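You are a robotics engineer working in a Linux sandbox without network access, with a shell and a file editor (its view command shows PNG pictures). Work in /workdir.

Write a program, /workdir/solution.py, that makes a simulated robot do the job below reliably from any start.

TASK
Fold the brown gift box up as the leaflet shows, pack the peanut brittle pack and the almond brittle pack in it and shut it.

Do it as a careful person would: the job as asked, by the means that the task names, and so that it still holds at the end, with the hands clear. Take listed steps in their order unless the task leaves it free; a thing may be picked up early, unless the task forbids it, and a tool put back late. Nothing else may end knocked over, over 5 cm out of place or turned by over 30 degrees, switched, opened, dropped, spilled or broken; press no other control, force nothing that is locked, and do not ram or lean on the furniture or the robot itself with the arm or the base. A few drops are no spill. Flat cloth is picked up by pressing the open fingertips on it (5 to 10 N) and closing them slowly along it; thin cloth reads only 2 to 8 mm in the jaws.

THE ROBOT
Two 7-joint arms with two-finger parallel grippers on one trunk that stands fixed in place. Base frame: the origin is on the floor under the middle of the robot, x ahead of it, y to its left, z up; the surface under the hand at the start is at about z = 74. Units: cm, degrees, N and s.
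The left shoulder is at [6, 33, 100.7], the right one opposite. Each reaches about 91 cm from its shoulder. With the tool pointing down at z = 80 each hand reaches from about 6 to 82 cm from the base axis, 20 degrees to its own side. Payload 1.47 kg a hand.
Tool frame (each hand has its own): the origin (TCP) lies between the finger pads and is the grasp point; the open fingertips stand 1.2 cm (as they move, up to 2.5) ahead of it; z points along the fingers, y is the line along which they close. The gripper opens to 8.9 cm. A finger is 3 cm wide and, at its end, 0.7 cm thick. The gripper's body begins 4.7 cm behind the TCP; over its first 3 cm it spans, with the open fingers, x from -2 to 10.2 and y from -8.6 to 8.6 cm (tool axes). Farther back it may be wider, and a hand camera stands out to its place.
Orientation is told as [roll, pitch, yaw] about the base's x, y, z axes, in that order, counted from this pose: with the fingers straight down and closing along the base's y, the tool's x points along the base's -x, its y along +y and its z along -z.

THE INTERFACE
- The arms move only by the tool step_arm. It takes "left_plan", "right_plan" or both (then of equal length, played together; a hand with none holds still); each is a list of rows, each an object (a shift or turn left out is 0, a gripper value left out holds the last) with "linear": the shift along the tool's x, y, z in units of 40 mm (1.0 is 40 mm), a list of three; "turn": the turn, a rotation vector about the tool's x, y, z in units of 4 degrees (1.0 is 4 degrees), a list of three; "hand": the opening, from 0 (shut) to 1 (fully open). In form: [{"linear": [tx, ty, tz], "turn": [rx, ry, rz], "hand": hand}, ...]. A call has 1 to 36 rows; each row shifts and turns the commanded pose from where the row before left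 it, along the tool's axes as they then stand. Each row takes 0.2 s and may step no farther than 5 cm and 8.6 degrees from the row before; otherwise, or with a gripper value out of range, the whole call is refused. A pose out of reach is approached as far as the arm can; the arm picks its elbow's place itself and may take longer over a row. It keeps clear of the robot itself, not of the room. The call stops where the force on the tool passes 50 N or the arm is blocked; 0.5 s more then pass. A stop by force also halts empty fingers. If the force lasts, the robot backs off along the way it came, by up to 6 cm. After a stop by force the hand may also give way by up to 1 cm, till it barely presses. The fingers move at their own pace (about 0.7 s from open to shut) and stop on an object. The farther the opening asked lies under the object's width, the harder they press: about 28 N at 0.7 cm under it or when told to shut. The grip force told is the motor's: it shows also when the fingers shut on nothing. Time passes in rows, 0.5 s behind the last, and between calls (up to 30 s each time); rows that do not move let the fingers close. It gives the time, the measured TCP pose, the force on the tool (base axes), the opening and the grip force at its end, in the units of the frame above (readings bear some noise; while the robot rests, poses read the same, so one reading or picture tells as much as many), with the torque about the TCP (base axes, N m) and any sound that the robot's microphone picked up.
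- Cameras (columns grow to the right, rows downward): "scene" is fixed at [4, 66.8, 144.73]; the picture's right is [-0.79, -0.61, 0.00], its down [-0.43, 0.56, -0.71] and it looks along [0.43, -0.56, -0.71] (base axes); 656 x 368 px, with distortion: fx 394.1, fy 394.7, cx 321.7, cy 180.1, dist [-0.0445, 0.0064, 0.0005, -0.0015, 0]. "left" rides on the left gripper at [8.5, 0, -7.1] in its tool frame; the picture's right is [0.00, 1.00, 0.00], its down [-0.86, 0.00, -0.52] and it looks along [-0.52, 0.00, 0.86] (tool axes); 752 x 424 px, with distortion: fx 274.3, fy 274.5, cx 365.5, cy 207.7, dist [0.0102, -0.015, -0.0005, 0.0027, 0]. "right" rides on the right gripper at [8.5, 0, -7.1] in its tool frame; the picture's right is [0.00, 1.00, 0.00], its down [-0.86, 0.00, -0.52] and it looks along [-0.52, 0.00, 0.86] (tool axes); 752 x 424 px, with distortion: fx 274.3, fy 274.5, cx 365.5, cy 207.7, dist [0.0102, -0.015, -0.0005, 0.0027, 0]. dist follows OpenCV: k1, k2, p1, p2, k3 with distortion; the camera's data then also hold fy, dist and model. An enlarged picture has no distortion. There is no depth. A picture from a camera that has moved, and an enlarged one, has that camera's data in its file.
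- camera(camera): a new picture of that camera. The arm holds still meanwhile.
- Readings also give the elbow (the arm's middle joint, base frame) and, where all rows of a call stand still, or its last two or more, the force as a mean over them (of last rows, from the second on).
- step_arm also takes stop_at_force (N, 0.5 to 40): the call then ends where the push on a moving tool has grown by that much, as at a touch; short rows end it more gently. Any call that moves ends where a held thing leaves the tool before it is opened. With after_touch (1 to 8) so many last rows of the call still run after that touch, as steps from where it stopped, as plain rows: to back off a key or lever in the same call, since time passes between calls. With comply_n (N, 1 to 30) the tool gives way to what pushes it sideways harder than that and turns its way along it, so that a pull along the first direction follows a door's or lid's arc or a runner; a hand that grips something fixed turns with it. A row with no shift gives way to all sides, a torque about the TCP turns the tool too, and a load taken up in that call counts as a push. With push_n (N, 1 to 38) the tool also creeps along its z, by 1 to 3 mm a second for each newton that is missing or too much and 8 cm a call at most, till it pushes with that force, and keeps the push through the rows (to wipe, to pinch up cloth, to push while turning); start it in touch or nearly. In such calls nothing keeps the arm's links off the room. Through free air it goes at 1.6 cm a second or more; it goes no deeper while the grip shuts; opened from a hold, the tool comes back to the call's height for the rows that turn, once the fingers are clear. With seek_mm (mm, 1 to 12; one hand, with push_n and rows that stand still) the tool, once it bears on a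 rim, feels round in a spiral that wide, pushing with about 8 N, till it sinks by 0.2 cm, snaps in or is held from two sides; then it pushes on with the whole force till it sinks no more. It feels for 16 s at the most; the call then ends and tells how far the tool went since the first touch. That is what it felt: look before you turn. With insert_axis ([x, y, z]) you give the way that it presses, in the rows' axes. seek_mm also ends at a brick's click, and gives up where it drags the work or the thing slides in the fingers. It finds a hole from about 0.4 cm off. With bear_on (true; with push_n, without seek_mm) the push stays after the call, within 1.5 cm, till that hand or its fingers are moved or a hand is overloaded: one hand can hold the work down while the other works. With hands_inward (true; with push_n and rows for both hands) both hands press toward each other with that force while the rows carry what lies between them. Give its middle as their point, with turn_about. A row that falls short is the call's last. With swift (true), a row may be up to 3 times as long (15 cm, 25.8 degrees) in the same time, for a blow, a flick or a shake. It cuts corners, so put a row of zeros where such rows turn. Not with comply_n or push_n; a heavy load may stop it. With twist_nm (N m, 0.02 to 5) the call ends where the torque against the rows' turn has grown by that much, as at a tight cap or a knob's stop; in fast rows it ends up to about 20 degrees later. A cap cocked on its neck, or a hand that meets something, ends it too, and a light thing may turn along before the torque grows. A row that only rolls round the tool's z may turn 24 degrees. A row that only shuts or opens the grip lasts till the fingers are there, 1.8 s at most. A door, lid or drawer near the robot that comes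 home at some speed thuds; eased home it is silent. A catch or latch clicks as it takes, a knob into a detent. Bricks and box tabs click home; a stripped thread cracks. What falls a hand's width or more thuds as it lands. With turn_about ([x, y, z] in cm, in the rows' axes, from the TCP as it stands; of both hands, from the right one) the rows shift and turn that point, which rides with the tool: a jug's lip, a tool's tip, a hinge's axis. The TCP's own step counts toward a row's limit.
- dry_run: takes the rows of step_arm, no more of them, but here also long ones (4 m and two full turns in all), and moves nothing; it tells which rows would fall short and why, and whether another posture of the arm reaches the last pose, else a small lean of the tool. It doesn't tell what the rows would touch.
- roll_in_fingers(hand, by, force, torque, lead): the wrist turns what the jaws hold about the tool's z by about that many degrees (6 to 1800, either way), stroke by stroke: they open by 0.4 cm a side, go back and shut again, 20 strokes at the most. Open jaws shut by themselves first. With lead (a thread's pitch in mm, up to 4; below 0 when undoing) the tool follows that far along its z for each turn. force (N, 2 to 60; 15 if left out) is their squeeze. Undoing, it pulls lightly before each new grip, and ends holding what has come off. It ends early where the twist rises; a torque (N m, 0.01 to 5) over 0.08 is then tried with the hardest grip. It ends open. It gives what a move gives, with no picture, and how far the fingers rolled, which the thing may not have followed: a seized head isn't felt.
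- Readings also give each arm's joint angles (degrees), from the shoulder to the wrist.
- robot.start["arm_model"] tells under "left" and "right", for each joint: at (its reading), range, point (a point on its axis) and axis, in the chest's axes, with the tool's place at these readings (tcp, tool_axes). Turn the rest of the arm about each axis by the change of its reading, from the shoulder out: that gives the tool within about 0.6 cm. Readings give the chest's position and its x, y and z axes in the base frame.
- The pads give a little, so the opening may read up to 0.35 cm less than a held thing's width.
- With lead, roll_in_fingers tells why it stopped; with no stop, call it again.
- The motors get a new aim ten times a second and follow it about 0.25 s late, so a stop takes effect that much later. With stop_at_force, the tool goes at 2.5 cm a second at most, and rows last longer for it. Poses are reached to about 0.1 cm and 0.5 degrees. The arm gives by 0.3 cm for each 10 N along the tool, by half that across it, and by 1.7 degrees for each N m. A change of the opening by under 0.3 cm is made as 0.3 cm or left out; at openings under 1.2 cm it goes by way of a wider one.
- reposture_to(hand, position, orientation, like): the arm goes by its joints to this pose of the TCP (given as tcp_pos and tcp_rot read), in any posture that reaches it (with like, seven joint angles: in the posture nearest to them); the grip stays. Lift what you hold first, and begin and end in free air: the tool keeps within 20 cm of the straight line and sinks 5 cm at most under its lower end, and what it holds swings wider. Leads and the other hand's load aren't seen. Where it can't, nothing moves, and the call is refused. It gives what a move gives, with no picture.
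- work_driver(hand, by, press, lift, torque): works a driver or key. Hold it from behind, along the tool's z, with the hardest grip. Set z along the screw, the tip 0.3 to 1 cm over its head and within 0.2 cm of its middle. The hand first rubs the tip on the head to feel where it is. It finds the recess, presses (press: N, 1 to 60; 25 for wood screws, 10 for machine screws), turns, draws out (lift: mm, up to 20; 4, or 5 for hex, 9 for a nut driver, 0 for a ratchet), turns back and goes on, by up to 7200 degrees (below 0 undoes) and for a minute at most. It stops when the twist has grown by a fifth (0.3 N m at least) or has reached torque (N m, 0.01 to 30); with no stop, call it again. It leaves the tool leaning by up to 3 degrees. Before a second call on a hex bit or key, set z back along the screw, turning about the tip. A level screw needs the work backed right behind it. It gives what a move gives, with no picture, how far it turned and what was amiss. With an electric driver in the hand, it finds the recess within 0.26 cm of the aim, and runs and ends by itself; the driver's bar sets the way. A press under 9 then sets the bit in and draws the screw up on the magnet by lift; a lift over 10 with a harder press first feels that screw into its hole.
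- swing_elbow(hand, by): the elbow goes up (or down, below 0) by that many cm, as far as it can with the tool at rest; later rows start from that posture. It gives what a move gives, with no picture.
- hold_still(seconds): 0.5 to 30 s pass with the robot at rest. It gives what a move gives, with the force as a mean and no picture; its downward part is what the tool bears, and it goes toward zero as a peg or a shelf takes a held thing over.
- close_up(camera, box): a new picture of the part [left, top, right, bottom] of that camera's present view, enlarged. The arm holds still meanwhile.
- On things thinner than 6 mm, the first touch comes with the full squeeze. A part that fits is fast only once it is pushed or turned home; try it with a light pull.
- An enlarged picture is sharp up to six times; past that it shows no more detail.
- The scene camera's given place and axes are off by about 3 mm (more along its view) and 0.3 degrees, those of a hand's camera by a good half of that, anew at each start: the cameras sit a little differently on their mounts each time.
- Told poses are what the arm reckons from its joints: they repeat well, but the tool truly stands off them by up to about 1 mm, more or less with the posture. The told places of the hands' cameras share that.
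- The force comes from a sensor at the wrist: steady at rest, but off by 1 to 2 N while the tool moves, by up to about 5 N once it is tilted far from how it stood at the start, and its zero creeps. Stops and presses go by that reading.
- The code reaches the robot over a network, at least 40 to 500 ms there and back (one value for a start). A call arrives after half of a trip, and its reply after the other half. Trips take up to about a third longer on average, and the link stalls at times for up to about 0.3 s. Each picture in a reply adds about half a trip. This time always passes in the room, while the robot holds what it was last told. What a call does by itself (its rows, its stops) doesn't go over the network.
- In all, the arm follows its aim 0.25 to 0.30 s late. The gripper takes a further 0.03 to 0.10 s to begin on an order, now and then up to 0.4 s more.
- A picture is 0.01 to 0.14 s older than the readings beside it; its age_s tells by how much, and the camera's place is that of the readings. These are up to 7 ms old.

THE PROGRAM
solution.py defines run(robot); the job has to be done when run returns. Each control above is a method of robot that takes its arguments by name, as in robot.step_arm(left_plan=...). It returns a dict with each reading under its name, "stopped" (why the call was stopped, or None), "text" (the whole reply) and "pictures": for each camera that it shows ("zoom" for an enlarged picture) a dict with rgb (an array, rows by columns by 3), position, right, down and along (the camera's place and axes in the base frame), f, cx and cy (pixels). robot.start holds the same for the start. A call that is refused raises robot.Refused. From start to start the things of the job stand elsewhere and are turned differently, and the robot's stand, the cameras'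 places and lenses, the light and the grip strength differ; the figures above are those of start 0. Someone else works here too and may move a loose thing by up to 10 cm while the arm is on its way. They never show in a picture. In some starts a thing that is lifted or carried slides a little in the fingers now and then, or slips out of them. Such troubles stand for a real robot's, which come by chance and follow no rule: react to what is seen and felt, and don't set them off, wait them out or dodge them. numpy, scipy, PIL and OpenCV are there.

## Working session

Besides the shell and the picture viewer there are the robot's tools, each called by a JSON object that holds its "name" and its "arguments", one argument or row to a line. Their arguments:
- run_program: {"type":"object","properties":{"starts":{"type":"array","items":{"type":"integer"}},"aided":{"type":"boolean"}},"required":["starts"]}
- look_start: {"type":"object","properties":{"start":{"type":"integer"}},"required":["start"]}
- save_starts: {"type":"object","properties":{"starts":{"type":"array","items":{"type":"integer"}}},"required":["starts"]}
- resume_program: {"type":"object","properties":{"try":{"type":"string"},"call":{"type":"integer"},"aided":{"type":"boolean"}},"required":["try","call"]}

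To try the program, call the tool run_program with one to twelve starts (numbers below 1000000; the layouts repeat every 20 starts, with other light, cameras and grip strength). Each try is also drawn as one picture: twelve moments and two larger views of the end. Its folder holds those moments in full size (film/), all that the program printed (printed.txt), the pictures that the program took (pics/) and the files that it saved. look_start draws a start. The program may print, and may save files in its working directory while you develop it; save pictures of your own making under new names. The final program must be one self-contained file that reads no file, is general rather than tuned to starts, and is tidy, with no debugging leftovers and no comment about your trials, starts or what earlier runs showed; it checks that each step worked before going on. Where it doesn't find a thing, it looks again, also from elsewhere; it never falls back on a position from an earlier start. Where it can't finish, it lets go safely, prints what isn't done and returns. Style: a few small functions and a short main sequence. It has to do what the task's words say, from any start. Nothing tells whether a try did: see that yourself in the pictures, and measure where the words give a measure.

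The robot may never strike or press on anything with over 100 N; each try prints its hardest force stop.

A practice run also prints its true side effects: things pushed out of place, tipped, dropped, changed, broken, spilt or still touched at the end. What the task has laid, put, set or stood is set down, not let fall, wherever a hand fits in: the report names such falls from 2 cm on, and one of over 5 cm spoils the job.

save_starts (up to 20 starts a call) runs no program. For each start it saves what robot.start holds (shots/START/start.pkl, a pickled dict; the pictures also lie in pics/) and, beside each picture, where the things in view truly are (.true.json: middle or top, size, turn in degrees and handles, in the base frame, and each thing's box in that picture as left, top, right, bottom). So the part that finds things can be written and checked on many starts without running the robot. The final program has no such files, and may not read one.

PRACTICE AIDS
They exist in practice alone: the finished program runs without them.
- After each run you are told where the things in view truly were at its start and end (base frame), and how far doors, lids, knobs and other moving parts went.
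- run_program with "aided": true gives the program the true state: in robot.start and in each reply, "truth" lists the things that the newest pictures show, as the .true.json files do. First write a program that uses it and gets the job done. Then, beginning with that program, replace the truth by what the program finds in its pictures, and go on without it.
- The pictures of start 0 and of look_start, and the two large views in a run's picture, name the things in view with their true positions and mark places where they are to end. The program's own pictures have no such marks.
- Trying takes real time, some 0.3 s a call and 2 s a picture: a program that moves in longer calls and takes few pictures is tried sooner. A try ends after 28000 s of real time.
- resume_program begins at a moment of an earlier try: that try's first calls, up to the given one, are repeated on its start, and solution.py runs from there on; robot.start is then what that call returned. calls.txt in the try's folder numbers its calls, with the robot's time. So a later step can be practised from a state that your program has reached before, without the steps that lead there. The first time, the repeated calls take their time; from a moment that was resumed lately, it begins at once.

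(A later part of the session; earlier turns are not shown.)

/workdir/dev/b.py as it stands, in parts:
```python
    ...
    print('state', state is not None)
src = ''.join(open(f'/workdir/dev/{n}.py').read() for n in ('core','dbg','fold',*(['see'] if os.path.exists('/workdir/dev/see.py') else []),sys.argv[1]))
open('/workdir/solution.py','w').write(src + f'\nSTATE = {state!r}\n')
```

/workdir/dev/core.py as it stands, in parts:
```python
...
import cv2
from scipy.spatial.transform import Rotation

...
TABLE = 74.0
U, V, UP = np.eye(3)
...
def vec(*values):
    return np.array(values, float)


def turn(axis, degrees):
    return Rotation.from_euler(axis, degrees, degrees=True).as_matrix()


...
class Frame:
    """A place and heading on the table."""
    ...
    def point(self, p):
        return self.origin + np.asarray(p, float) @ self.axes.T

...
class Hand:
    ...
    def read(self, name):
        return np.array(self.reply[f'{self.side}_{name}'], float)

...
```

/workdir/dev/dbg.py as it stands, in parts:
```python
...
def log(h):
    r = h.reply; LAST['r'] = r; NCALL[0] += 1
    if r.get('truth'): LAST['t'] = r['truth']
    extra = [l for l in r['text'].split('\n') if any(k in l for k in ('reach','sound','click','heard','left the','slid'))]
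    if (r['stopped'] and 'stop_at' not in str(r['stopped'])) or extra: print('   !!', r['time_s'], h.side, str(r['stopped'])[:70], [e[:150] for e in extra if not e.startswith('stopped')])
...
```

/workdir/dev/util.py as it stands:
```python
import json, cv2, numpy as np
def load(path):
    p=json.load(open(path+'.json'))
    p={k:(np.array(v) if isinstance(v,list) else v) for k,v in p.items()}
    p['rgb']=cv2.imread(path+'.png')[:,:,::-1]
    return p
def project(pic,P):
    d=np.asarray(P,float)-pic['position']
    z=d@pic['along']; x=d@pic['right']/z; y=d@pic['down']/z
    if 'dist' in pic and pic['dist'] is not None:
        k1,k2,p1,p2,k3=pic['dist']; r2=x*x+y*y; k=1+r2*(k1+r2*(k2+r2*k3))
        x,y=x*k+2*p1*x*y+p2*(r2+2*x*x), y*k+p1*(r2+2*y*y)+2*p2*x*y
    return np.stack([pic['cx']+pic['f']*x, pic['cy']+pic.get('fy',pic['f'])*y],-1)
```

View /workdir/dev/a.jpg

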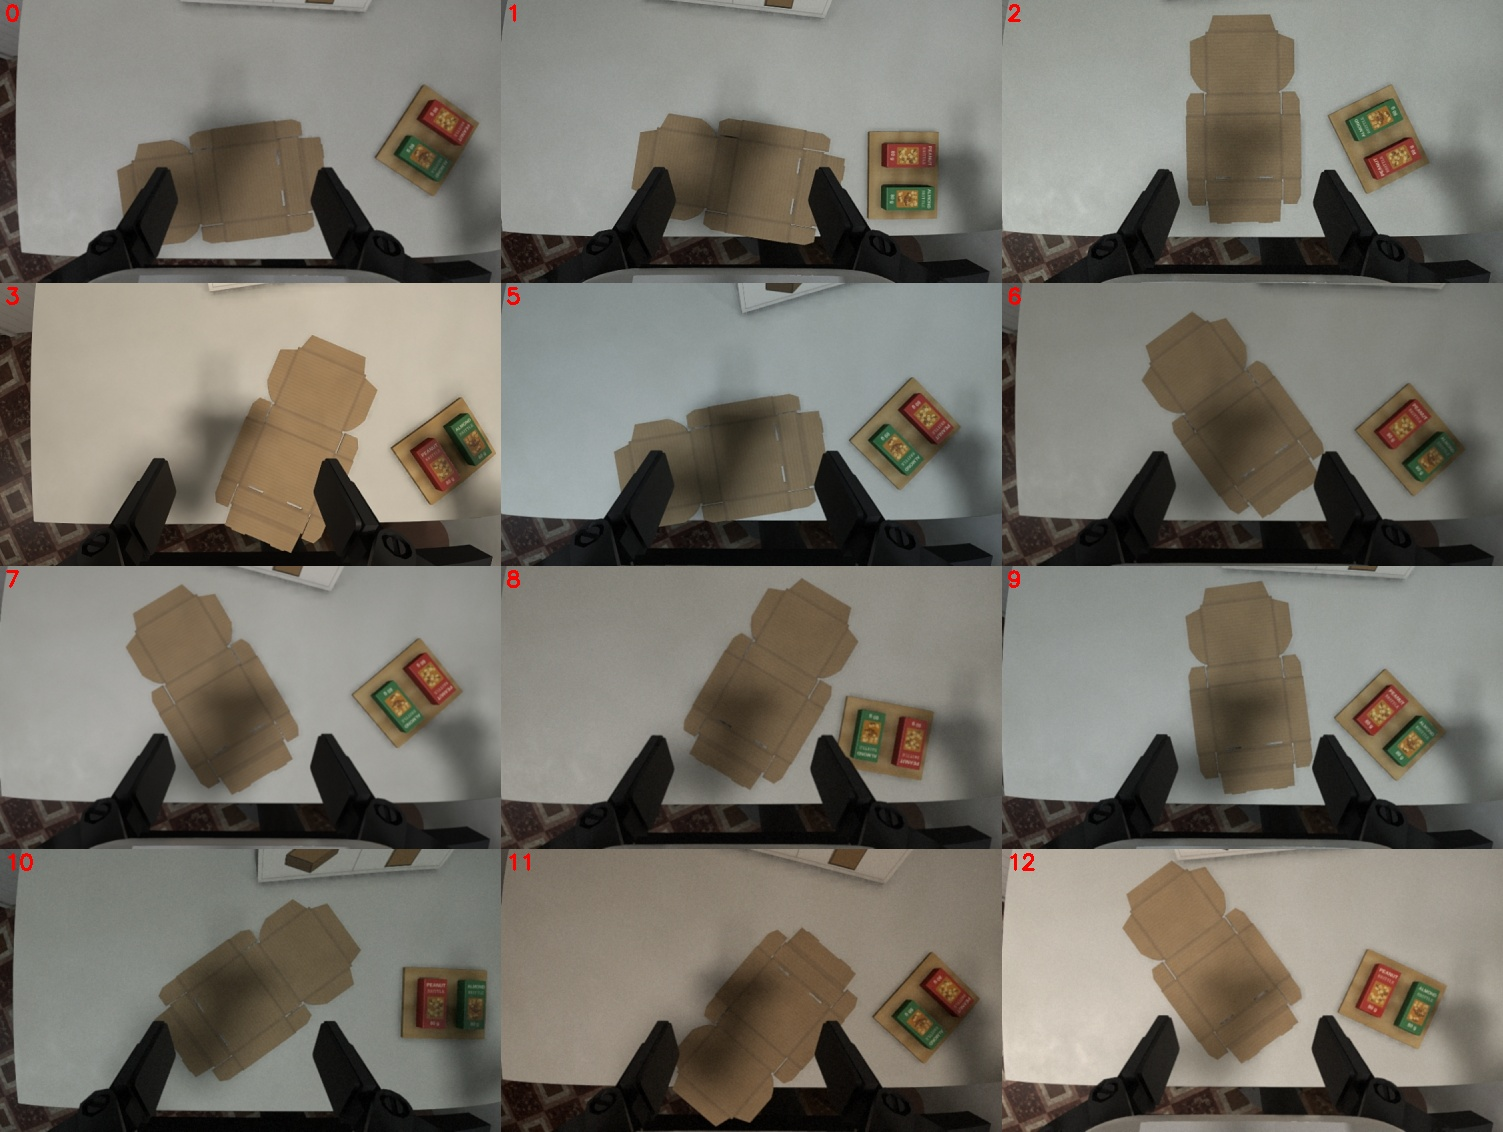

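View /workdir/dev/b.jpg

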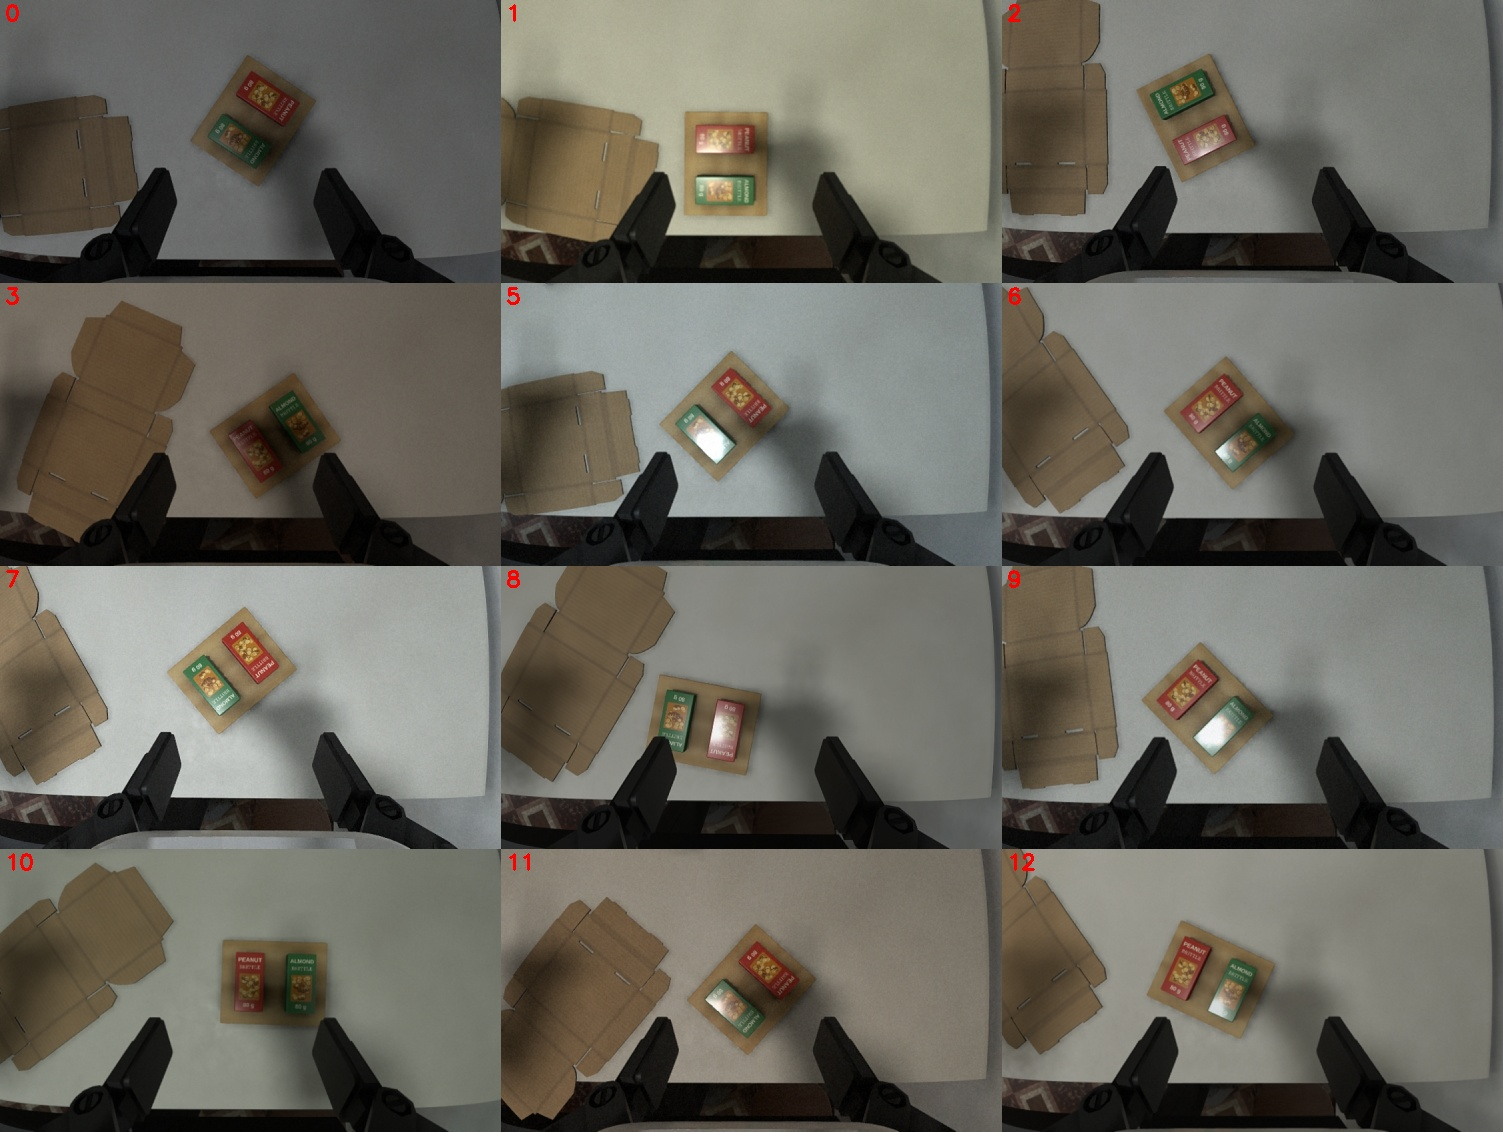

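```bash
cd /workdir; cat > dev/v2.py <<'E'
import pickle, sys
exec(open('dev/core.py').read()); exec(open('dev/util.py').read())
np.set_printoptions(precision=2, suppress=True, linewidth=200)
def samp(pic,P):
    q=project(pic,P).round().astype(int); ok=(q[:,0]>=0)&(q[:,0]<752)&(q[:,1]>=0)&(q[:,1]<424)
    return pic['rgb'][q[ok,1],q[ok,0]].astype(float)
g=lambda a,b,c,d,z:np.array([(x,y,z) for x in np.linspace(a,b,15) for y in np.linspace(c,d,15)])
for s in [0,1,2,3,5,6,7,8,9,10,11,12]:
  v=pickle.load(open(f'runs/062_start{s}/views.pkl','rb'))
  T={t['name']:t for k in ('tL','tR','tL0') for t in v[k]}
  fr=lambda n:Frame(*T[n]['centre'][:2],T[n]['yaw'])
  for k in 'LR':
    p=v[k]; tab=np.median(samp(p,g(35,70,-50,55,74)),0)
    def f(P):
        c=samp(p,P)/tab; c=np.log(c+.02); return np.median(np.c_[c[:,0]-c[:,2],c[:,0]-c[:,1],c[:,1]],0)
    print(s,k,tab,'card',f(fr('brown gift box').point(g(-8,8,-15,25,.3))),'board',f(fr('brittle board').point(g(-1.5,1.5,-7,7,.8))),'red',f(fr('peanut brittle pack').point(g(-2.4,2.4,-5.2,-3,2.6))),'green',f(fr('almond brittle pack').point(g(-2.4,2.4,-5.2,-3,2.6))))
E
python3 dev/v2.py
```

```text
0 L [139.5 139.  135.5] card [ 0.38  0.16 -0.54] board [ 0.51  0.18 -0.63] red [ 1.04  0.77 -0.91] green [-0.01 -0.34 -0.46]
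0 R [92.5 93.5 92.5] card [ 0.41  0.17 -0.38] board [ 0.48  0.19 -0.55] red [ 1.37  1.1  -1.21] green [-0.09 -0.28 -0.29]
1 L [147. 150. 144.] card [ 0.39  0.16 -0.62] board [ 0.47  0.18 -0.41] red [ 0.97  0.69 -0.71] green [-0.   -0.23 -0.39]
1 R [162.5 161.5 139. ] card [ 0.39  0.16 -0.42] board [ 0.41  0.15 -0.32] red [ 0.27  0.24 -0.02] green [-0.06 -0.11  0.02]
2 L [142. 148. 141.] card [ 0.39  0.18 -0.4 ] board [ 0.48  0.18 -0.27] red [ 0.92  0.82 -0.89] green [-0.04 -0.41 -0.4 ]
2 R [113.5 106.5 100. ] card [ 0.31  0.09 -0.27] board [ 0.33  0.09 -0.09] red [ 0.5   0.49 -0.43] green [-0.21 -0.64 -0.31]
3 L [177.5 168.  152. ] card [ 0.4   0.16 -0.28] board [ 0.56  0.2  -1.04] red [ 0.73  0.57 -0.99] green [ 0.02 -0.22 -0.8 ]
3 R [102.   94.5  84.5] card [ 0.42  0.17 -0.26] board [ 0.68  0.22 -1.22] red [ 1.19  0.96 -1.33] green [ 0.02 -0.39 -0.94]
5 L [140.  148.  147.5] card [ 0.38  0.15 -0.71] board [ 0.47  0.16 -0.41] red [ 1.03  0.91 -1.03] green [-0.12 -0.51 -0.43]
5 R [143.  151.5 148.5] card [ 0.38  0.17 -0.58] board [ 0.4   0.16 -0.33] red [ 0.98  0.83 -0.91] green [-0.07 -0.25 -0.15]
6 L [119.  120.5 114. ] card [ 0.39  0.16 -0.37] board [ 0.52  0.18 -0.43] red [ 0.99  0.85 -0.87] green [-0.09 -0.48 -0.4 ]
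6 R [120. 119. 115.] card [ 0.36  0.14 -0.31] board [ 0.39  0.14 -0.28] red [ 0.49  0.38 -0.21] green [-0.09 -0.07  0.27]
7 L [148. 146. 141.] card [ 0.39  0.15 -0.44] board [ 0.48  0.16 -0.37] red [ 1.06  0.84 -0.94] green [-0.06 -0.43 -0.37]
7 R [168.  170.  166.5] card [ 0.38  0.15 -0.54] board [ 0.43  0.15 -0.3 ] red [ 1.24  1.04 -1.14] green [-0.07 -0.45 -0.34]
8 L [134.5 132.  123. ] card [ 0.39  0.16 -0.4 ] board [ 0.48  0.18 -0.35] red [ 0.91  0.73 -0.94] green [-0.04 -0.39 -0.39]
8 R [117. 117. 109.] card [ 0.38  0.16 -0.33] board [ 0.38  0.15 -0.2 ] red [ 0.39  0.41 -0.25] green [-0.12 -0.36 -0.25]
9 L [145.  148.5 145. ] card [ 0.39  0.15 -0.43] board [ 0.5   0.17 -0.3 ] red [ 0.98  0.85 -0.87] green [-0.08 -0.44 -0.36]
9 R [131. 130. 125.] card [ 0.35  0.13 -0.34] board [ 0.36  0.12 -0.14] red [ 0.71  0.58 -0.52] green [-0.08 -0.05  0.6 ]
10 L [117.  121.5 113. ] card [ 0.38  0.16 -0.52] board [ 0.57  0.21 -0.88] red [ 0.73  0.65 -1.05] green [-0.01 -0.23 -0.86]
10 R [118. 122. 110.] card [ 0.39  0.17 -0.4 ] board [ 0.5   0.18 -0.77] red [ 0.73  0.59 -0.9 ] green [-0.06 -0.4  -0.94]
11 L [131.5 122.  108. ] card [ 0.41  0.17 -0.42] board [ 0.53  0.18 -0.74] red [ 1.09  0.92 -1.03] green [-0.06 -0.46 -0.4 ]
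11 R [124.  115.5 103. ] card [ 0.37  0.15 -0.35] board [ 0.44  0.15 -0.74] red [ 1.12  0.92 -0.96] green [-0.1  -0.09  0.25]
12 L [158.5 149.5 139.5] card [ 0.4   0.16 -0.3 ] board [ 0.5   0.17 -0.33] red [ 1.02  0.88 -0.88] green [-0.04 -0.41 -0.35]
12 R [132.  129.5 120. ] card [ 0.4   0.16 -0.51] board [ 0.39  0.14 -0.25] red [ 0.63  0.56 -0.54] green [-0.11 -0.06  0.33]
```

```bash
cd /workdir; cat > dev/see.py <<'E'


# Right halves of outlines, front to back, as (u, v, height); height 0 starts a stretch that is no firm edge.
FRONT = [(0, -16.95, .3), (3.1, -16.95, 0), (3.2, -17.25, .3), (6.2, -17.25, 0), (6.3, -16.95, .3), (8, -16.95, .3), (8.35, -13, 0)]
SIDES = [(8.9, -13, .3), (11.85, -13, .3), (12.85, -11.05, .3), (12.85, -7.4, 0), (13.05, -7.2, .3), (13.05, 7.45, 0),
         (12.9, 7.6, .3), (12.9, 10.6, .3), (11.9, 12.6, 0)]
LID = [(8.7, 12.6, 0), (10.4, 14.2, .3), (11.85, 16.8, .3), (11.85, 24.3, .3), (8.2, 25.7, 0), (7.7, 26.4, .3), (6.5, 30.1, .3), (0, 30.1, 0)]
BLANK = FRONT + SIDES + LID
PACK = [(0, -5.4, 1.8), (2.6, -5.4, 1.8), (2.6, 5.4, 1.8), (0, 5.4, 0)]
BOARD = [(0, -8, .8), (10, -8, .8), (10, 8, .8), (0, 8, 0)]


def corners(shape):
    """The whole outline of a shape, counterclockwise."""
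    half = np.array(shape, float) * (1, 1, 0)
    return np.vstack([half, half[::-1] * (-1, 1, 1)])


def edges(shape):
    """Points along a shape's firm edges, at their heights, and the outward normals there."""
    points, normals = [], []
    for (u, v, height), (u2, v2, _) in zip(shape, shape[1:]):
        length = np.hypot(u2 - u, v2 - v)
        for t in np.arange(0.4, length - 0.3, 0.4) / length if height else []:
            for side in (1, -1):
                points.append((side * (u + t * (u2 - u)), v + t * (v2 - v), height))
                normals.append((side * (v2 - v) / length, (u - u2) / length, 0))
    return np.array(points), np.array(normals)


class View:
    """A picture's colours, as logarithms against those of the table, at places in the room."""

    def __init__(self, picture, error=0):
        self.camera, self.position = picture, picture['position'] + error
        light = np.log(cv2.GaussianBlur(picture['rgb'].astype(np.float32), (0, 0), 0.8) + 3)
        self.light = light - np.median(light[light[..., 2] >= np.percentile(light[..., 2], 80)], axis=0)
        self.light[cv2.dilate(np.uint8(self.light.max(axis=2) < -1.35), np.ones((5, 5))) > 0] = np.nan

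    def at(self, points):
        """Red, green and blue at these points; not a number where they are out of sight."""
        c = self.camera
        x, y, z = ((points - self.position) @ c[axis] for axis in ('right', 'down', 'along'))
        x, y = np.clip(vec(x, y) / np.maximum(z, 1e-3), -1.6, 1.6)
        (k1, k2, p1, p2, k3), r2 = c.get('dist', [0] * 5), x * x + y * y
        k = 1 + r2 * (k1 + r2 * (k2 + r2 * k3))
        column = c['cx'] + c['f'] * (x * k + 2 * p1 * x * y + p2 * (r2 + 2 * x * x))
        row = c['cy'] + c.get('fy', c['f']) * (y * k + 2 * p2 * x * y + p1 * (r2 + 2 * y * y))
        return [map_coordinates(self.light[..., i], [row, column], order=1, cval=np.nan) for i in range(3)]

    def share(self, colour, points):
        return np.nanmean(colour(*self.at(points)))


def brown(r, g, b):
    return np.clip((r - b - 0.1) / 0.2, 0, 1)


def red(r, g, b):
    return np.clip((r - g - 0.22) / 0.15, 0, 1)


def green(r, g, b):
    return np.clip((g - r - 0.02) / 0.1, 0, 1)


def search(view, colour, shape, height=0.0, cell=0.5, yaws=range(0, 360, 4)):
    """Where on the table a shape is best filled with this colour and ringed by others, and how well."""
    x, y = np.mgrid[5:95:cell, -70:80:cell]
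    seen = colour(*view.at(np.stack([x, y, x * 0 + TABLE + height], axis=-1)))
    seen = np.float32(np.nan_to_num(2 * seen - 1))
    outline, best = corners(shape), (-1, None)
    reach = int((np.linalg.norm(outline, axis=1).max() + 3) / cell)
    for yaw in yaws:
        inside = np.zeros((2 * reach + 1,) * 2, np.float32)
        cv2.fillPoly(inside, [np.int32(((outline @ turn('z', yaw).T)[:, 1::-1] / cell + reach) * 16)], 1, shift=4)
        ring = cv2.dilate(inside, np.ones((int(4 / cell) + 1,) * 2)) - inside
        score = cv2.filter2D(seen, -1, inside / inside.sum() - ring / ring.sum(), borderType=cv2.BORDER_CONSTANT) / 2
        i = score.argmax()
        best = max(best, (score.flat[i], Frame(x.flat[i], y.flat[i], yaw)), key=lambda found: found[0])
    return best[1], best[0]


def refine(view, shape, frame, contrast=lambda r, g, b: b):
    """Fit a shape's outline to the edges near it; also give the share of it that was found."""
    points, normals = edges(shape)
    for span in (1.6, 1.0, 0.6, 0.4, 0.4):
        p, n = frame.point(points), normals @ frame.axes.T
        p[:, 2] -= points[:, 2] * (((view.position - p) * n).sum(axis=1) > 0)
        offsets = np.arange(-span, span + 0.01, 0.04)
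        across = lambda by: contrast(*view.at(p[:, None] + n[:, None] * (offsets + by)[:, None]))
        rise = np.nan_to_num(across(0.15) - across(-0.15))
        peak = np.maximum(rise - 0.7 * rise.max(axis=1, keepdims=True), 1e-9)
        miss, sharp = peak @ offsets / peak.sum(axis=1), rise.max(axis=1) > 0.12
        slope = np.c_[n[:, :2], np.cross(p - frame.origin, n)[:, 2] * np.pi / 180]
        change = np.zeros(3)
        for _ in range(6):
            weight = sharp / (1 + ((miss - slope @ change) / (0.3 * span)) ** 2)
            change = np.linalg.solve(slope.T * weight ** 2 @ slope + 0.05 * np.eye(3), slope.T * weight ** 2 @ miss)
        frame = Frame(*(frame.origin[:2] + change[:2]), frame.yaw + change[2])
    DBG[:] = miss, sharp
    return frame, np.mean(sharp & (abs(miss) < 0.25))
DBG = []
E
sed -i 's/^from scipy.spatial.transform import Rotation/from scipy.ndimage import map_coordinates\nfrom scipy.spatial.transform import Rotation/' dev/core.py
cat > dev/v3.py <<'E'
import pickle, sys, time, json, glob
exec(open('dev/core.py').read()); exec(open('dev/see.py').read())
np.set_printoptions(precision=2, suppress=True, linewidth=200)
M=[]
for s in [0,1,2,3,5,6,7,8,9,10,11,12]:
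  v=pickle.load(open(f'runs/062_start{s}/views.pkl','rb'))
  T={t['name']:t for k in ('tL','tR','tL0') for t in v[k]}
  err=lambda f,n,m=360:np.r_[f.origin[:2]-T[n]['centre'][:2],(f.yaw-T[n]['yaw']+m/2)%m-m/2]
  out=[]; E=[]
  for k in ('L','L0'):
    t=time.time(); w=View(v[k]); f,sc=search(w,brown,BLANK,cell=1); f,q=refine(w,BLANK,f); E.append(err(f,'brown gift box'))
    out+=[E[-1],'%.2f %.2f'%(sc,q)]; M.append(np.where(DBG[1],DBG[0],np.nan))
  print(s,*out,'mean',np.mean(E,0),'%.2fs'%(time.time()-t))
P,N=edges(BLANK); m=np.nanmedian(M,0)
print(*['(%.1f,%.1f):%.2f'%(p[0],p[1],(a+b)/2) for p,a,b in list(zip(P[::2],m[::2],m[1::2]))[::3]])
E
python3 dev/v3.py
```

```text
0 [0.19 0.01 0.42] 0.75 0.80 [-0.05 -0.    0.41] 0.92 1.00 mean [0.07 0.   0.41] 0.16s
1 [ 0.17  0.28 -0.26] 0.69 0.66 [-0.21 -0.46 -0.31] 0.80 0.82 mean [-0.02 -0.09 -0.29] 0.16s
2 [-0.08  0.1  -0.19] 0.92 1.00 [-0.06 -0.07 -0.18] 0.90 0.89 mean [-0.07  0.01 -0.19] 0.13s
3 [ 0.14 -0.14 -0.29] 0.73 0.54 [ 0.53  0.13 -0.33] 0.75 0.67 mean [ 0.33 -0.01 -0.31] 0.18s
5 [0.2  0.43 0.41] 0.67 0.44 [-0.24  0.26  0.48] 0.84 0.52 mean [-0.02  0.35  0.45] 0.16s
6 [0.31 0.49 0.1 ] 0.86 0.72 [-0.49 -0.35  0.17] 0.82 0.55 mean [-0.09  0.07  0.13] 0.17s
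7 [ 0.01 -0.02 -0.46] 0.90 1.00 [-0.35 -0.38 -0.41] 0.80 0.82 mean [-0.17 -0.2  -0.43] 0.16s
8 [ 0.29  0.27 -0.15] 0.91 0.83 [-0.26 -0.18 -0.03] 0.79 0.72 mean [ 0.01  0.05 -0.09] 0.16s
9 [ 0.13 -0.01 -0.47] 0.90 1.00 [-0.15 -0.23 -0.47] 0.88 0.93 mean [-0.01 -0.12 -0.47] 0.17s
10 [-0.02 -0.03 -0.41] 0.90 0.84 [-0.02  0.07 -0.22] 0.84 0.83 mean [-0.02  0.02 -0.32] 0.19s
11 [ 0.07 -0.09 -0.33] 0.73 0.63 [ 0.25  0.06 -0.38] 0.75 0.66 mean [ 0.16 -0.02 -0.36] 0.17s
12 [ 0.08 -0.15  0.22] 0.91 1.00 [-0.22 -0.38  0.29] 0.77 0.75 mean [-0.07 -0.27  0.25] 0.18s
(0.4,-16.9):0.01 (1.6,-16.9):0.02 (2.8,-16.9):0.02 (4.4,-17.2):0.00 (5.6,-17.2):0.01 (7.5,-16.9):0.01 (8.1,-15.8):0.00 (8.2,-14.6):-0.02 (8.3,-13.4):-0.05 (10.1,-13.0):0.02 (11.3,-13.0):0.02 (12.4,-11.9):0.07 (12.8,-10.2):0.05 (12.8,-9.1):0.05 (12.8,-7.9):0.05 (13.1,-6.0):0.03 (13.1,-4.8):0.03 (13.1,-3.6):0.05 (13.1,-2.4):0.04 (13.1,-1.2):0.04 (13.1,0.0):0.05 (13.1,1.2):0.04 (13.1,2.4):0.04 (13.1,3.6):0.03 (13.1,4.8):0.04 (13.1,6.0):0.03 (12.9,8.0):-0.01 (12.9,9.2):-0.00 (12.7,11.0):0.01 (12.2,12.0):-0.01 (11.0,15.2):-0.02 (11.6,16.3):-0.04 (11.8,18.0):-0.01 (11.8,19.2):-0.01 (11.8,20.4):-0.01 (11.8,21.6):-0.01 (11.8,22.8):0.00 (11.5,24.4):0.05 (10.4,24.9):0.05 (9.2,25.3):0.07 (7.6,26.8):0.01 (7.2,27.9):0.02 (6.8,29.1):0.01 (5.7,30.1):-0.00 (4.5,30.1):-0.00 (3.3,30.1):-0.00 (2.1,30.1):-0.00 (0.9,30.1):0.00
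```

```bash
cd /workdir; python3 - <<'E'
s=open('dev/see.py').read()
s=s.replace("""        slope = np.c_[n[:, :2], np.cross(p - frame.origin, n)[:, 2] * np.pi / 180]
        change = np.zeros(3)""","""        scale = ((view.position - p) * n).sum(axis=1) / (view.position[2] - TABLE)
        slope = np.c_[n[:, :2], np.cross(p - frame.origin, n)[:, 2] * np.pi / 180, scale]
        change = np.zeros(4)""")
s=s.replace("0.05 * np.eye(3), slope","np.diag([.05, .05, .01, 1]), slope")
s=s.replace("""frame.yaw + change[2])
""","""frame.yaw + change[2])
        view.position = view.position + change[3] * UP
""")
open('dev/see.py','w').write(s)
s=open('dev/v3.py').read()
s=s.replace("'%.2f %.2f'%(sc,q)","'%.2f %.2f dz %.2f'%(sc,q,w.position[2]-v[k]['position'][2])")
open('dev/v3.py','w').write(s)
E
python3 dev/v3.py
```

```text
0 [0.18 0.02 0.4 ] 0.75 0.80 dz 0.06 [-0.06  0.    0.41] 0.92 1.00 dz 0.04 mean [0.06 0.01 0.4 ] 0.16s
1 [ 0.17  0.29 -0.26] 0.69 0.67 dz 0.05 [-0.21 -0.46 -0.3 ] 0.80 0.82 dz 0.04 mean [-0.02 -0.09 -0.28] 0.13s
2 [-0.09  0.1  -0.19] 0.92 1.00 dz -0.05 [-0.06 -0.07 -0.18] 0.90 0.89 dz -0.05 mean [-0.07  0.01 -0.19] 0.17s
3 [-0.14 -0.01 -0.2 ] 0.73 0.69 dz -0.56 [ 0.3   0.25 -0.14] 0.75 0.70 dz -0.37 mean [ 0.08  0.12 -0.17] 0.16s
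5 [ 0.21 -0.02  0.33] 0.67 0.70 dz -0.65 [-0.28 -0.2   0.38] 0.84 0.87 dz -0.67 mean [-0.03 -0.11  0.35] 0.16s
6 [0.15 0.2  0.17] 0.86 0.98 dz -0.47 [-0.43 -0.13  0.18] 0.82 0.84 dz -0.47 mean [-0.14  0.03  0.17] 0.17s
7 [ 0.01 -0.04 -0.46] 0.90 1.00 dz -0.08 [-0.34 -0.37 -0.37] 0.80 0.82 dz -0.10 mean [-0.16 -0.21 -0.41] 0.16s
8 [ 0.08  0.4  -0.12] 0.91 1.00 dz -0.32 [-0.2  -0.28 -0.15] 0.79 0.81 dz -0.37 mean [-0.06  0.06 -0.14] 0.14s
9 [ 0.05 -0.02 -0.48] 0.90 1.00 dz -0.16 [-0.12 -0.23 -0.47] 0.88 0.92 dz -0.12 mean [-0.04 -0.12 -0.47] 0.17s
10 [-0.12  0.11 -0.37] 0.90 0.94 dz -0.27 [ 0.08 -0.03 -0.29] 0.84 0.91 dz -0.33 mean [-0.02  0.04 -0.33] 0.16s
11 [-0.01 -0.02 -0.25] 0.73 0.63 dz -0.26 [ 0.16  0.16 -0.27] 0.75 0.69 dz -0.26 mean [ 0.07  0.07 -0.26] 0.16s
12 [ 0.09 -0.14  0.22] 0.91 1.00 dz 0.07 [-0.23 -0.39  0.27] 0.77 0.75 dz 0.06 mean [-0.07 -0.26  0.25] 0.18s
(0.4,-16.9):0.00 (1.6,-16.9):0.01 (2.8,-16.9):0.02 (4.4,-17.2):-0.00 (5.6,-17.2):-0.01 (7.5,-16.9):0.00 (8.1,-15.8):-0.01 (8.2,-14.6):-0.04 (8.3,-13.4):-0.07 (10.1,-13.0):0.02 (11.3,-13.0):0.01 (12.4,-11.9):0.02 (12.8,-10.2):0.02 (12.8,-9.1):0.02 (12.8,-7.9):0.01 (13.1,-6.0):-0.00 (13.1,-4.8):0.00 (13.1,-3.6):0.01 (13.1,-2.4):0.00 (13.1,-1.2):0.00 (13.1,0.0):0.01 (13.1,1.2):0.01 (13.1,2.4):0.01 (13.1,3.6):-0.00 (13.1,4.8):0.00 (13.1,6.0):-0.00 (12.9,8.0):-0.04 (12.9,9.2):-0.03 (12.7,11.0):-0.03 (12.2,12.0):-0.03 (11.0,15.2):-0.03 (11.6,16.3):-0.05 (11.8,18.0):-0.03 (11.8,19.2):-0.04 (11.8,20.4):-0.04 (11.8,21.6):-0.03 (11.8,22.8):-0.03 (11.5,24.4):0.03 (10.4,24.9):0.04 (9.2,25.3):0.06 (7.6,26.8):-0.02 (7.2,27.9):-0.01 (6.8,29.1):-0.01 (5.7,30.1):-0.01 (4.5,30.1):-0.01 (3.3,30.1):-0.00 (2.1,30.1):-0.00 (0.9,30.1):-0.01
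```

```bash
cd /workdir; cat > dev/v4.py <<'E'
import pickle, sys, time, json, glob
exec(open('dev/core.py').read()); exec(open('dev/see.py').read())
np.set_printoptions(precision=2, suppress=True, linewidth=200)
for s in [0,1,2,3,5,6,7,8,9,10,11,12]:
  v=pickle.load(open(f'runs/062_start{s}/views.pkl','rb'))
  T={t['name']:t for k in ('tL','tR','tL0') for t in v[k]}
  err=lambda f,n,m=180:np.r_[f.origin[:2]-T[n]['centre'][:2],(f.yaw-T[n]['yaw']+m/2)%m-m/2]
  for k in ('L','R'):
    out=[]
    for n,c,sg in (('peanut brittle pack',red,1),('almond brittle pack',green,-1)):
      w=View(v[k]); f,sc=search(w,c,PACK,2.0,yaws=range(0,180,4)); e0=err(f,n)
      f,q=refine(w,PACK,f,lambda r,g,b:sg*(g-r),0.8); out+=[e0,err(f,n),'%.2f %.2f |'%(sc,q)]
    print(s,k,*out)
E
python3 - <<'E'
s=open('/workdir/dev/see.py').read()
s=s.replace("contrast=lambda r, g, b: b):","contrast=lambda r, g, b: b, base=0.0):").replace("p, n = frame.point(points), normals","p, n = frame.point(points + base * UP), normals")
open('/workdir/dev/see.py','w').write(s)
E
python3 dev/v4.py
```

```text
0 L [0.3 0.9 2. ] [ 0.26 -1.4   1.17] 0.77 0.99 | [0.1 0.2 2. ] [ 0.06 -0.41  0.83] 0.62 0.72 |
0 R [ 0.3 -0.1  2. ] [0.31 0.   0.46] 0.82 1.00 | [0.1 0.2 2. ] [0.12 0.1  0.49] 0.58 0.82 |
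1 L [0.  0.5 0. ] [ 0.1  -0.12 -0.28] 0.82 0.99 | [0.4 0.4 0. ] [ 0.08  0.08 -0.52] 0.57 0.53 |
1 R [0. 0. 0.] [-0.13  0.24 -0.71] 0.54 0.78 | [-0.1 -0.1  0. ] [-0.24  0.2   0.92] 0.59 0.89 |
2 L [0.  0.1 2. ] [-0.24 -0.69  0.31] 0.82 0.90 | [-0.4  0.4 -2. ] [ 0.01 -0.89  0.2 ] 0.63 1.00 |
2 R [0.  0.1 2. ] [0.12 0.11 0.04] 0.52 1.00 | [ 0.1 -0.1  2. ] [ 0.23  0.18 -0.06] 0.59 0.62 |
3 L [-0.6 -0.4  3. ] [-0.4 -1.5  0.1] 0.66 1.00 | [  0.6   1.8 -53. ] [  0.76   2.82 -56.36] 0.44 0.15 |
3 R [-0.1  0.1 -1. ] [-0.09  0.    0.9 ] 0.65 0.71 | [ 0.1 -0.2 -1. ] [-0.04 -0.18  0.05] 0.49 0.67 |
5 L [ 0.3 -0.5  5. ] [ 0.06 -1.36  0.3 ] 0.75 0.93 | [ 0.  -0.6  1. ] [-0.07 -1.19  1.43] 0.56 0.85 |
5 R [0.3 0.  1. ] [0.   0.   0.31] 0.79 1.00 | [ 0.  -0.1  1. ] [-0.06 -0.01  0.33] 0.33 0.83 |
6 L [ 0.3  0.1 -1. ] [ 0.18 -1.01  0.62] 0.78 1.00 | [-0.1 -0.2  3. ] [ 0.17 -0.56  0.43] 0.50 0.61 |
6 R [ 0.3  0.6 -1. ] [0.1  0.4  0.39] 0.71 1.00 | [-0.1  0.3 -1. ] [ 0.07  0.39 -0.17] 0.50 0.85 |
7 L [ 0.1  0.  -2. ] [ 0.28 -1.56  0.1 ] 0.75 0.99 | [-0.3 -0.2  2. ] [ 0.03 -0.66 -0.01] 0.60 0.64 |
7 R [0.1 0.  2. ] [ 0.34 -0.18  0.18] 0.84 1.00 | [ 0.2 -0.2  2. ] [ 0.23 -0.23 -0.18] 0.59 1.00 |
8 L [0.3 0.4 9. ] [-0.03 -0.58  0.35] 0.73 0.72 | [ 0.1  0.1 -7. ] [ 0.   -0.51 -1.54] 0.54 0.86 |
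8 R [-0.2 -0.1  5. ] [ 0.05 -0.02  0.67] 0.37 0.86 | [ 0.1  0.1 -7. ] [ 0.02 -0.06  0.34] 0.44 0.50 |
9 L [ 0.  -0.1  7. ] [-0.01 -0.99 -0.05] 0.77 1.00 | [-0.3  0.  -5. ] [-0.05 -0.35 -0.42] 0.52 0.60 |
9 R [ 0.  -0.1 -5. ] [-0.08  0.08 -0.06] 0.75 1.00 | [-0.3  0.  -1. ] [-0.14 -0.08 -0.21] 0.47 1.00 |
10 L [-0.4  0.6  0. ] [-0.4  -0.93 -0.47] 0.69 0.93 | [-0.6 -0.5  4. ] [-0.43 -0.34  0.07] 0.44 0.58 |
10 R [0.1 0.1 0. ] [ 0.12  0.02 -0.12] 0.75 0.88 | [0.4 0.  0. ] [ 0.12 -0.11  0.23] 0.54 0.75 |
11 L [0. 0. 6.] [-0.2  -1.17  0.33] 0.74 0.72 | [ 0.  -0.2  2. ] [-0.17 -0.69  0.42] 0.58 0.74 |
11 R [0. 0. 2.] [ 0.21 -0.    0.02] 0.80 0.96 | [ 0.  -0.2 -2. ] [0.22 0.14 0.37] 0.50 0.75 |
12 L [0.2 0.  3. ] [ 0.16 -0.85  0.58] 0.78 1.00 | [0.2 0.1 3. ] [ 0.15 -0.29  0.34] 0.54 0.61 |
12 R [0.2 0.  3. ] [0.4  0.11 0.88] 0.78 1.00 | [ 0.2  0.1 -1. ] [ 0.28 -0.08 -0.  ] 0.50 1.00 |
```

```bash
cd /workdir; cat dev/e1.py | head -60; ls runs | head -20; cat dev/p.sh; cat dev/m4.py; cat dev/e2.py; grep -l -i "drag\|spin" runs/0[012]*/solution.py 2>/dev/null | head
```

```text
def run(robot):
    L, R = hands(robot)
    box = true_frame()
    L.swing_to(box.pose((0,12,22), tool(270), FULL), 270)
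    R.swing_to(box.pose((0,-10,18), tool(90,33), 6), -270)
    pin(R, box, (0,-3), tool(90,33)); show(R,'pin')
    L.move(box.pose((10,8,12), tool(270), FULL))
    raise_flap(L, R, box, vec(8.6,2.5,0), U, 4.45, 270, 160, 6)
    L.move(box.pose((10,9,10), tool(270), FULL), box.pose((-10,9,10), tool(270), FULL))
    raise_flap(L, R, box, vec(-8.6,2.5,0), -U, 4.45, 270, 156, 6)
    R.bear(-20*UP)
    print('CALL', NCALL)
002_start0
003_start0
004_start0
005_start0
006_start0
007_start0
008_start0
009_start0
010_start3
011_start4
012_start4
013_start4
014_start4
015_start4
016_start4
017_start4
018_start4
019_start4
020_start4
021_start4
#!/bin/bash
d=$(ls -d /workdir/runs/* | tail -${3:-1} | head -1)
sed -E 's/  +/ /g; s/\[ /[/g; s/\. /, /g' $d/printed.txt | cut -c1-${W:-170} | sed -n "${1:-1},${2:-60}p"
tail -1 $d/calls.txt
import cv2,numpy as np,glob,sys,os
d=sorted(glob.glob('/workdir/runs/*'))[-1] if len(sys.argv)<2 or sys.argv[1]=='-' else glob.glob(f'/workdir/runs/{sys.argv[1]}*')[0]
f=sorted(glob.glob(d+'/pics/*.png'))
f=[x for x in f if not os.path.basename(x).startswith('000')]
if len(sys.argv)>2: f=[f[int(i)] for i in sys.argv[2].split(',')]
f=f[-6:]
im=[]
for x in f:
    i=cv2.resize(cv2.imread(x),(752,424)); i=np.clip(i.astype(float)*min(1.8,215/np.percentile(i,90)),0,255).astype('uint8')
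    cv2.putText(i,os.path.basename(x),(5,20),0,0.6,(0,255,255),2); im.append(i)
if len(im)%2: im.append(im[0]*0)
cv2.imwrite('/workdir/dev/a.jpg',np.vstack([np.hstack(im[k:k+2]) for k in range(0,len(im),2)]))
def test(robot, L, R):
    HIDE.update({'LS','RS','FW','WT','IW'})
    box = Frame(45.8,12.2,0)
    HIDE.update({'LLW','RLW'}); box = Frame(45.7,12.3,0)
    lift_lid(L, box, 14.35)
    raise_lid(L, box, 14.35)
    mark(robot)
    box = true_frame()
    shut_lid(L, R, box)
    mark(robot)
    L.shift(0,0,12, step=0.6); show(L,'L off')
    L.wait(10); show(L,'rest')
    snap(robot, at=box.point((0,0,5)), size=22)
runs/010_start3/solution.py
runs/011_start4/solution.py
runs/017_start4/solution.py
runs/018_start4/solution.py
runs/019_start4/solution.py
runs/020_start4/solution.py
runs/021_start4/solution.py
runs/022_start4/solution.py
runs/023_start4/solution.py
runs/024_start4/solution.py
```

```bash
cd /workdir; python3 - <<'E'
import json,glob,pickle
import numpy as np
for s in range(20):
    T={}
    for f in glob.glob(f'shots/{s}/pics/*.true.json')+glob.glob(f'shots/{s}/*.true.json'):
        d=json.load(open(f)); d=d['things'] if isinstance(d,dict) else d
        for t in d: T[t['name']]=t
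    b=T.get('brittle board',{}); l=[t for n,t in T.items() if 'leaf' in n or 'stand' in n or ('box' not in n and 'brittle' not in n)]
    print(s,'box',T['brown gift box']['centre'][:2],T['brown gift box']['yaw'],'board',b.get('centre',[])[:2],b.get('yaw'),[(t['name'],t.get('centre'),t.get('size'),t.get('yaw')) for t in l])
E
```

```text
0 box [40.0, 13.7] 7.0 board [49.3, -26.8] 146.0 []
1 box [39.9, 10.0] -9.0 board [41.3, -21.5] 180.0 []
2 box [47.8, 15.3] -89.0 board [] None []
3 box [39.5, 5.2] -113.0 board [43.3, -31.0] -55.0 []
4 box [48.0, 19.1] 3.0 board [48.1, -22.9] 22.0 []
5 box [41.3, 13.8] 9.0 board [46.8, -21.2] 135.0 []
6 box [46.4, 14.7] -54.0 board [45.6, -22.2] -139.0 []
7 box [47.9, 19.4] -59.0 board [] None []
8 box [49.3, 11.6] -121.0 board [42.0, -16.8] 79.0 []
9 box [47.5, 14.1] -82.0 board [45.6, -17.7] -135.0 []
10 box [46.4, 16.8] -144.0 board [46.7, -30.8] -92.0 []
11 box [45.4, 7.2] 50.0 board [45.5, -26.4] 138.0 []
12 box [51.1, 19.7] -54.0 board [47.3, -18.3] -115.0 []
13 box [36.4, 10.3] -61.0 board [40.7, -18.9] 89.0 []
14 box [54.9, 0.3] -46.0 board [48.3, -28.8] 141.0 []
15 box [45.5, 18.9] -56.0 board [51.9, -14.1] -156.0 []
16 box [55.2, 2.7] 24.0 board [47.6, -27.6] -123.0 []
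17 box [50.4, 13.6] 10.0 board [43.2, -22.3] -105.0 []
18 box [55.3, 14.3] -9.0 board [47.4, -20.8] -177.0 []
19 box [41.8, 10.1] -113.0 board [47.6, -21.9] 41.0 []
```

```bash
cd /workdir; grep -n -i -B2 -A25 "def run" runs/010_start3/solution.py | cut -c1-190 | head -50; cut -c1-170 runs/010_start3/printed.txt | head -40; cat > dev/v5.py <<'E'
import pickle, sys
exec(open('dev/core.py').read()); exec(open('dev/see.py').read())
ims=[]
for s in [0,1,2,3,5,6,7,8,9,10,11,12]:
  v=pickle.load(open(f'runs/062_start{s}/views.pkl','rb'))
  x,y=np.mgrid[105:10:-.3,75:-50:-.3]; P=np.stack([x,y,x*0+74],-1)
  a=np.stack(View(v['L0']).at(P),-1); b=np.stack(View(v['L']).at(P),-1); a=np.where(np.isnan(b),a,b)
  im=np.uint8(np.clip(np.exp(np.nan_to_num(a,nan=-9))*220,0,255))[:,:,::-1].copy()
  for X in range(20,101,10): cv2.line(im,(0,int((105-X)/.3)),(8,int((105-X)/.3)),(0,0,255)); cv2.putText(im,str(X),(10,int((105-X)/.3)+4),0,.35,(0,0,255))
  for Y in range(-40,71,20): cv2.putText(im,str(Y),(int((75-Y)/.3)-6,310),0,.35,(0,255,255))
  cv2.putText(im,str(s),(380,20),0,.6,(0,255,0),2); ims.append(im)
cv2.imwrite('dev/a.jpg',np.vstack([np.hstack(ims[i:i+4]) for i in range(0,12,4)]))
E
python3 dev/v5.py
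```

```text
142-    robot.close_up(camera='scene', box=[int(max(0,c-s)),int(max(0,r-s*.56)),int(min(655,c+s)),int(min(367,r+s*.56))])
143-SCENE = {}
144:def run(robot):
145-    L, R = Hand(robot,'left'), Hand(robot,'right'); LAST['r']=robot.start
146-    box = true_frame(); print(box.origin, box.yaw)
147-    ax = tool(90)
148-    L.swing_to(box.pose((0,0,18),ax,FULL), 90+box.yaw)
149-    L.move(box.pose((0,0,1.2),ax,FULL)); L.tare()
150-    L.move(box.pose((0,0,-0.1),ax,FULL), step=.5); show(L,'press')
151-    goal = Frame(47,20,0)
152-    L.move(goal.pose((0,0,-0.1),ax,FULL), step=1); show(L,'dragged')
153-    L.shift(0,0,10); show(L,'up')
154-    snap(robot)
[39.5  5.2 74. ] -113.11915430818891
press      t=7.2 l err [0.04 0.02 0.39] F [-1.2  3.1  9.4] w 8.93 | box [39.5, 5.2, 74.1] -113.0 0 
dragged    t=11.5 l err [ 0.08 -0.06  0.21] F [-0.1 -2.5  7.2] w 9.04 | box [45.6, 13.1, 74.1] -96.0 0 
   !! 12.6 left stopped in row 3 (left hand): the held thing left the tool; the commanded pose is now the measured one ['stopped in row 3 (left hand): the held thing left
up         t=12.6 l err [0. 0. 0.] F [ 0.6 -0.2  0.3] w 8.88 | box [45.6, 13.1, 74.2] -96.0 0 
```

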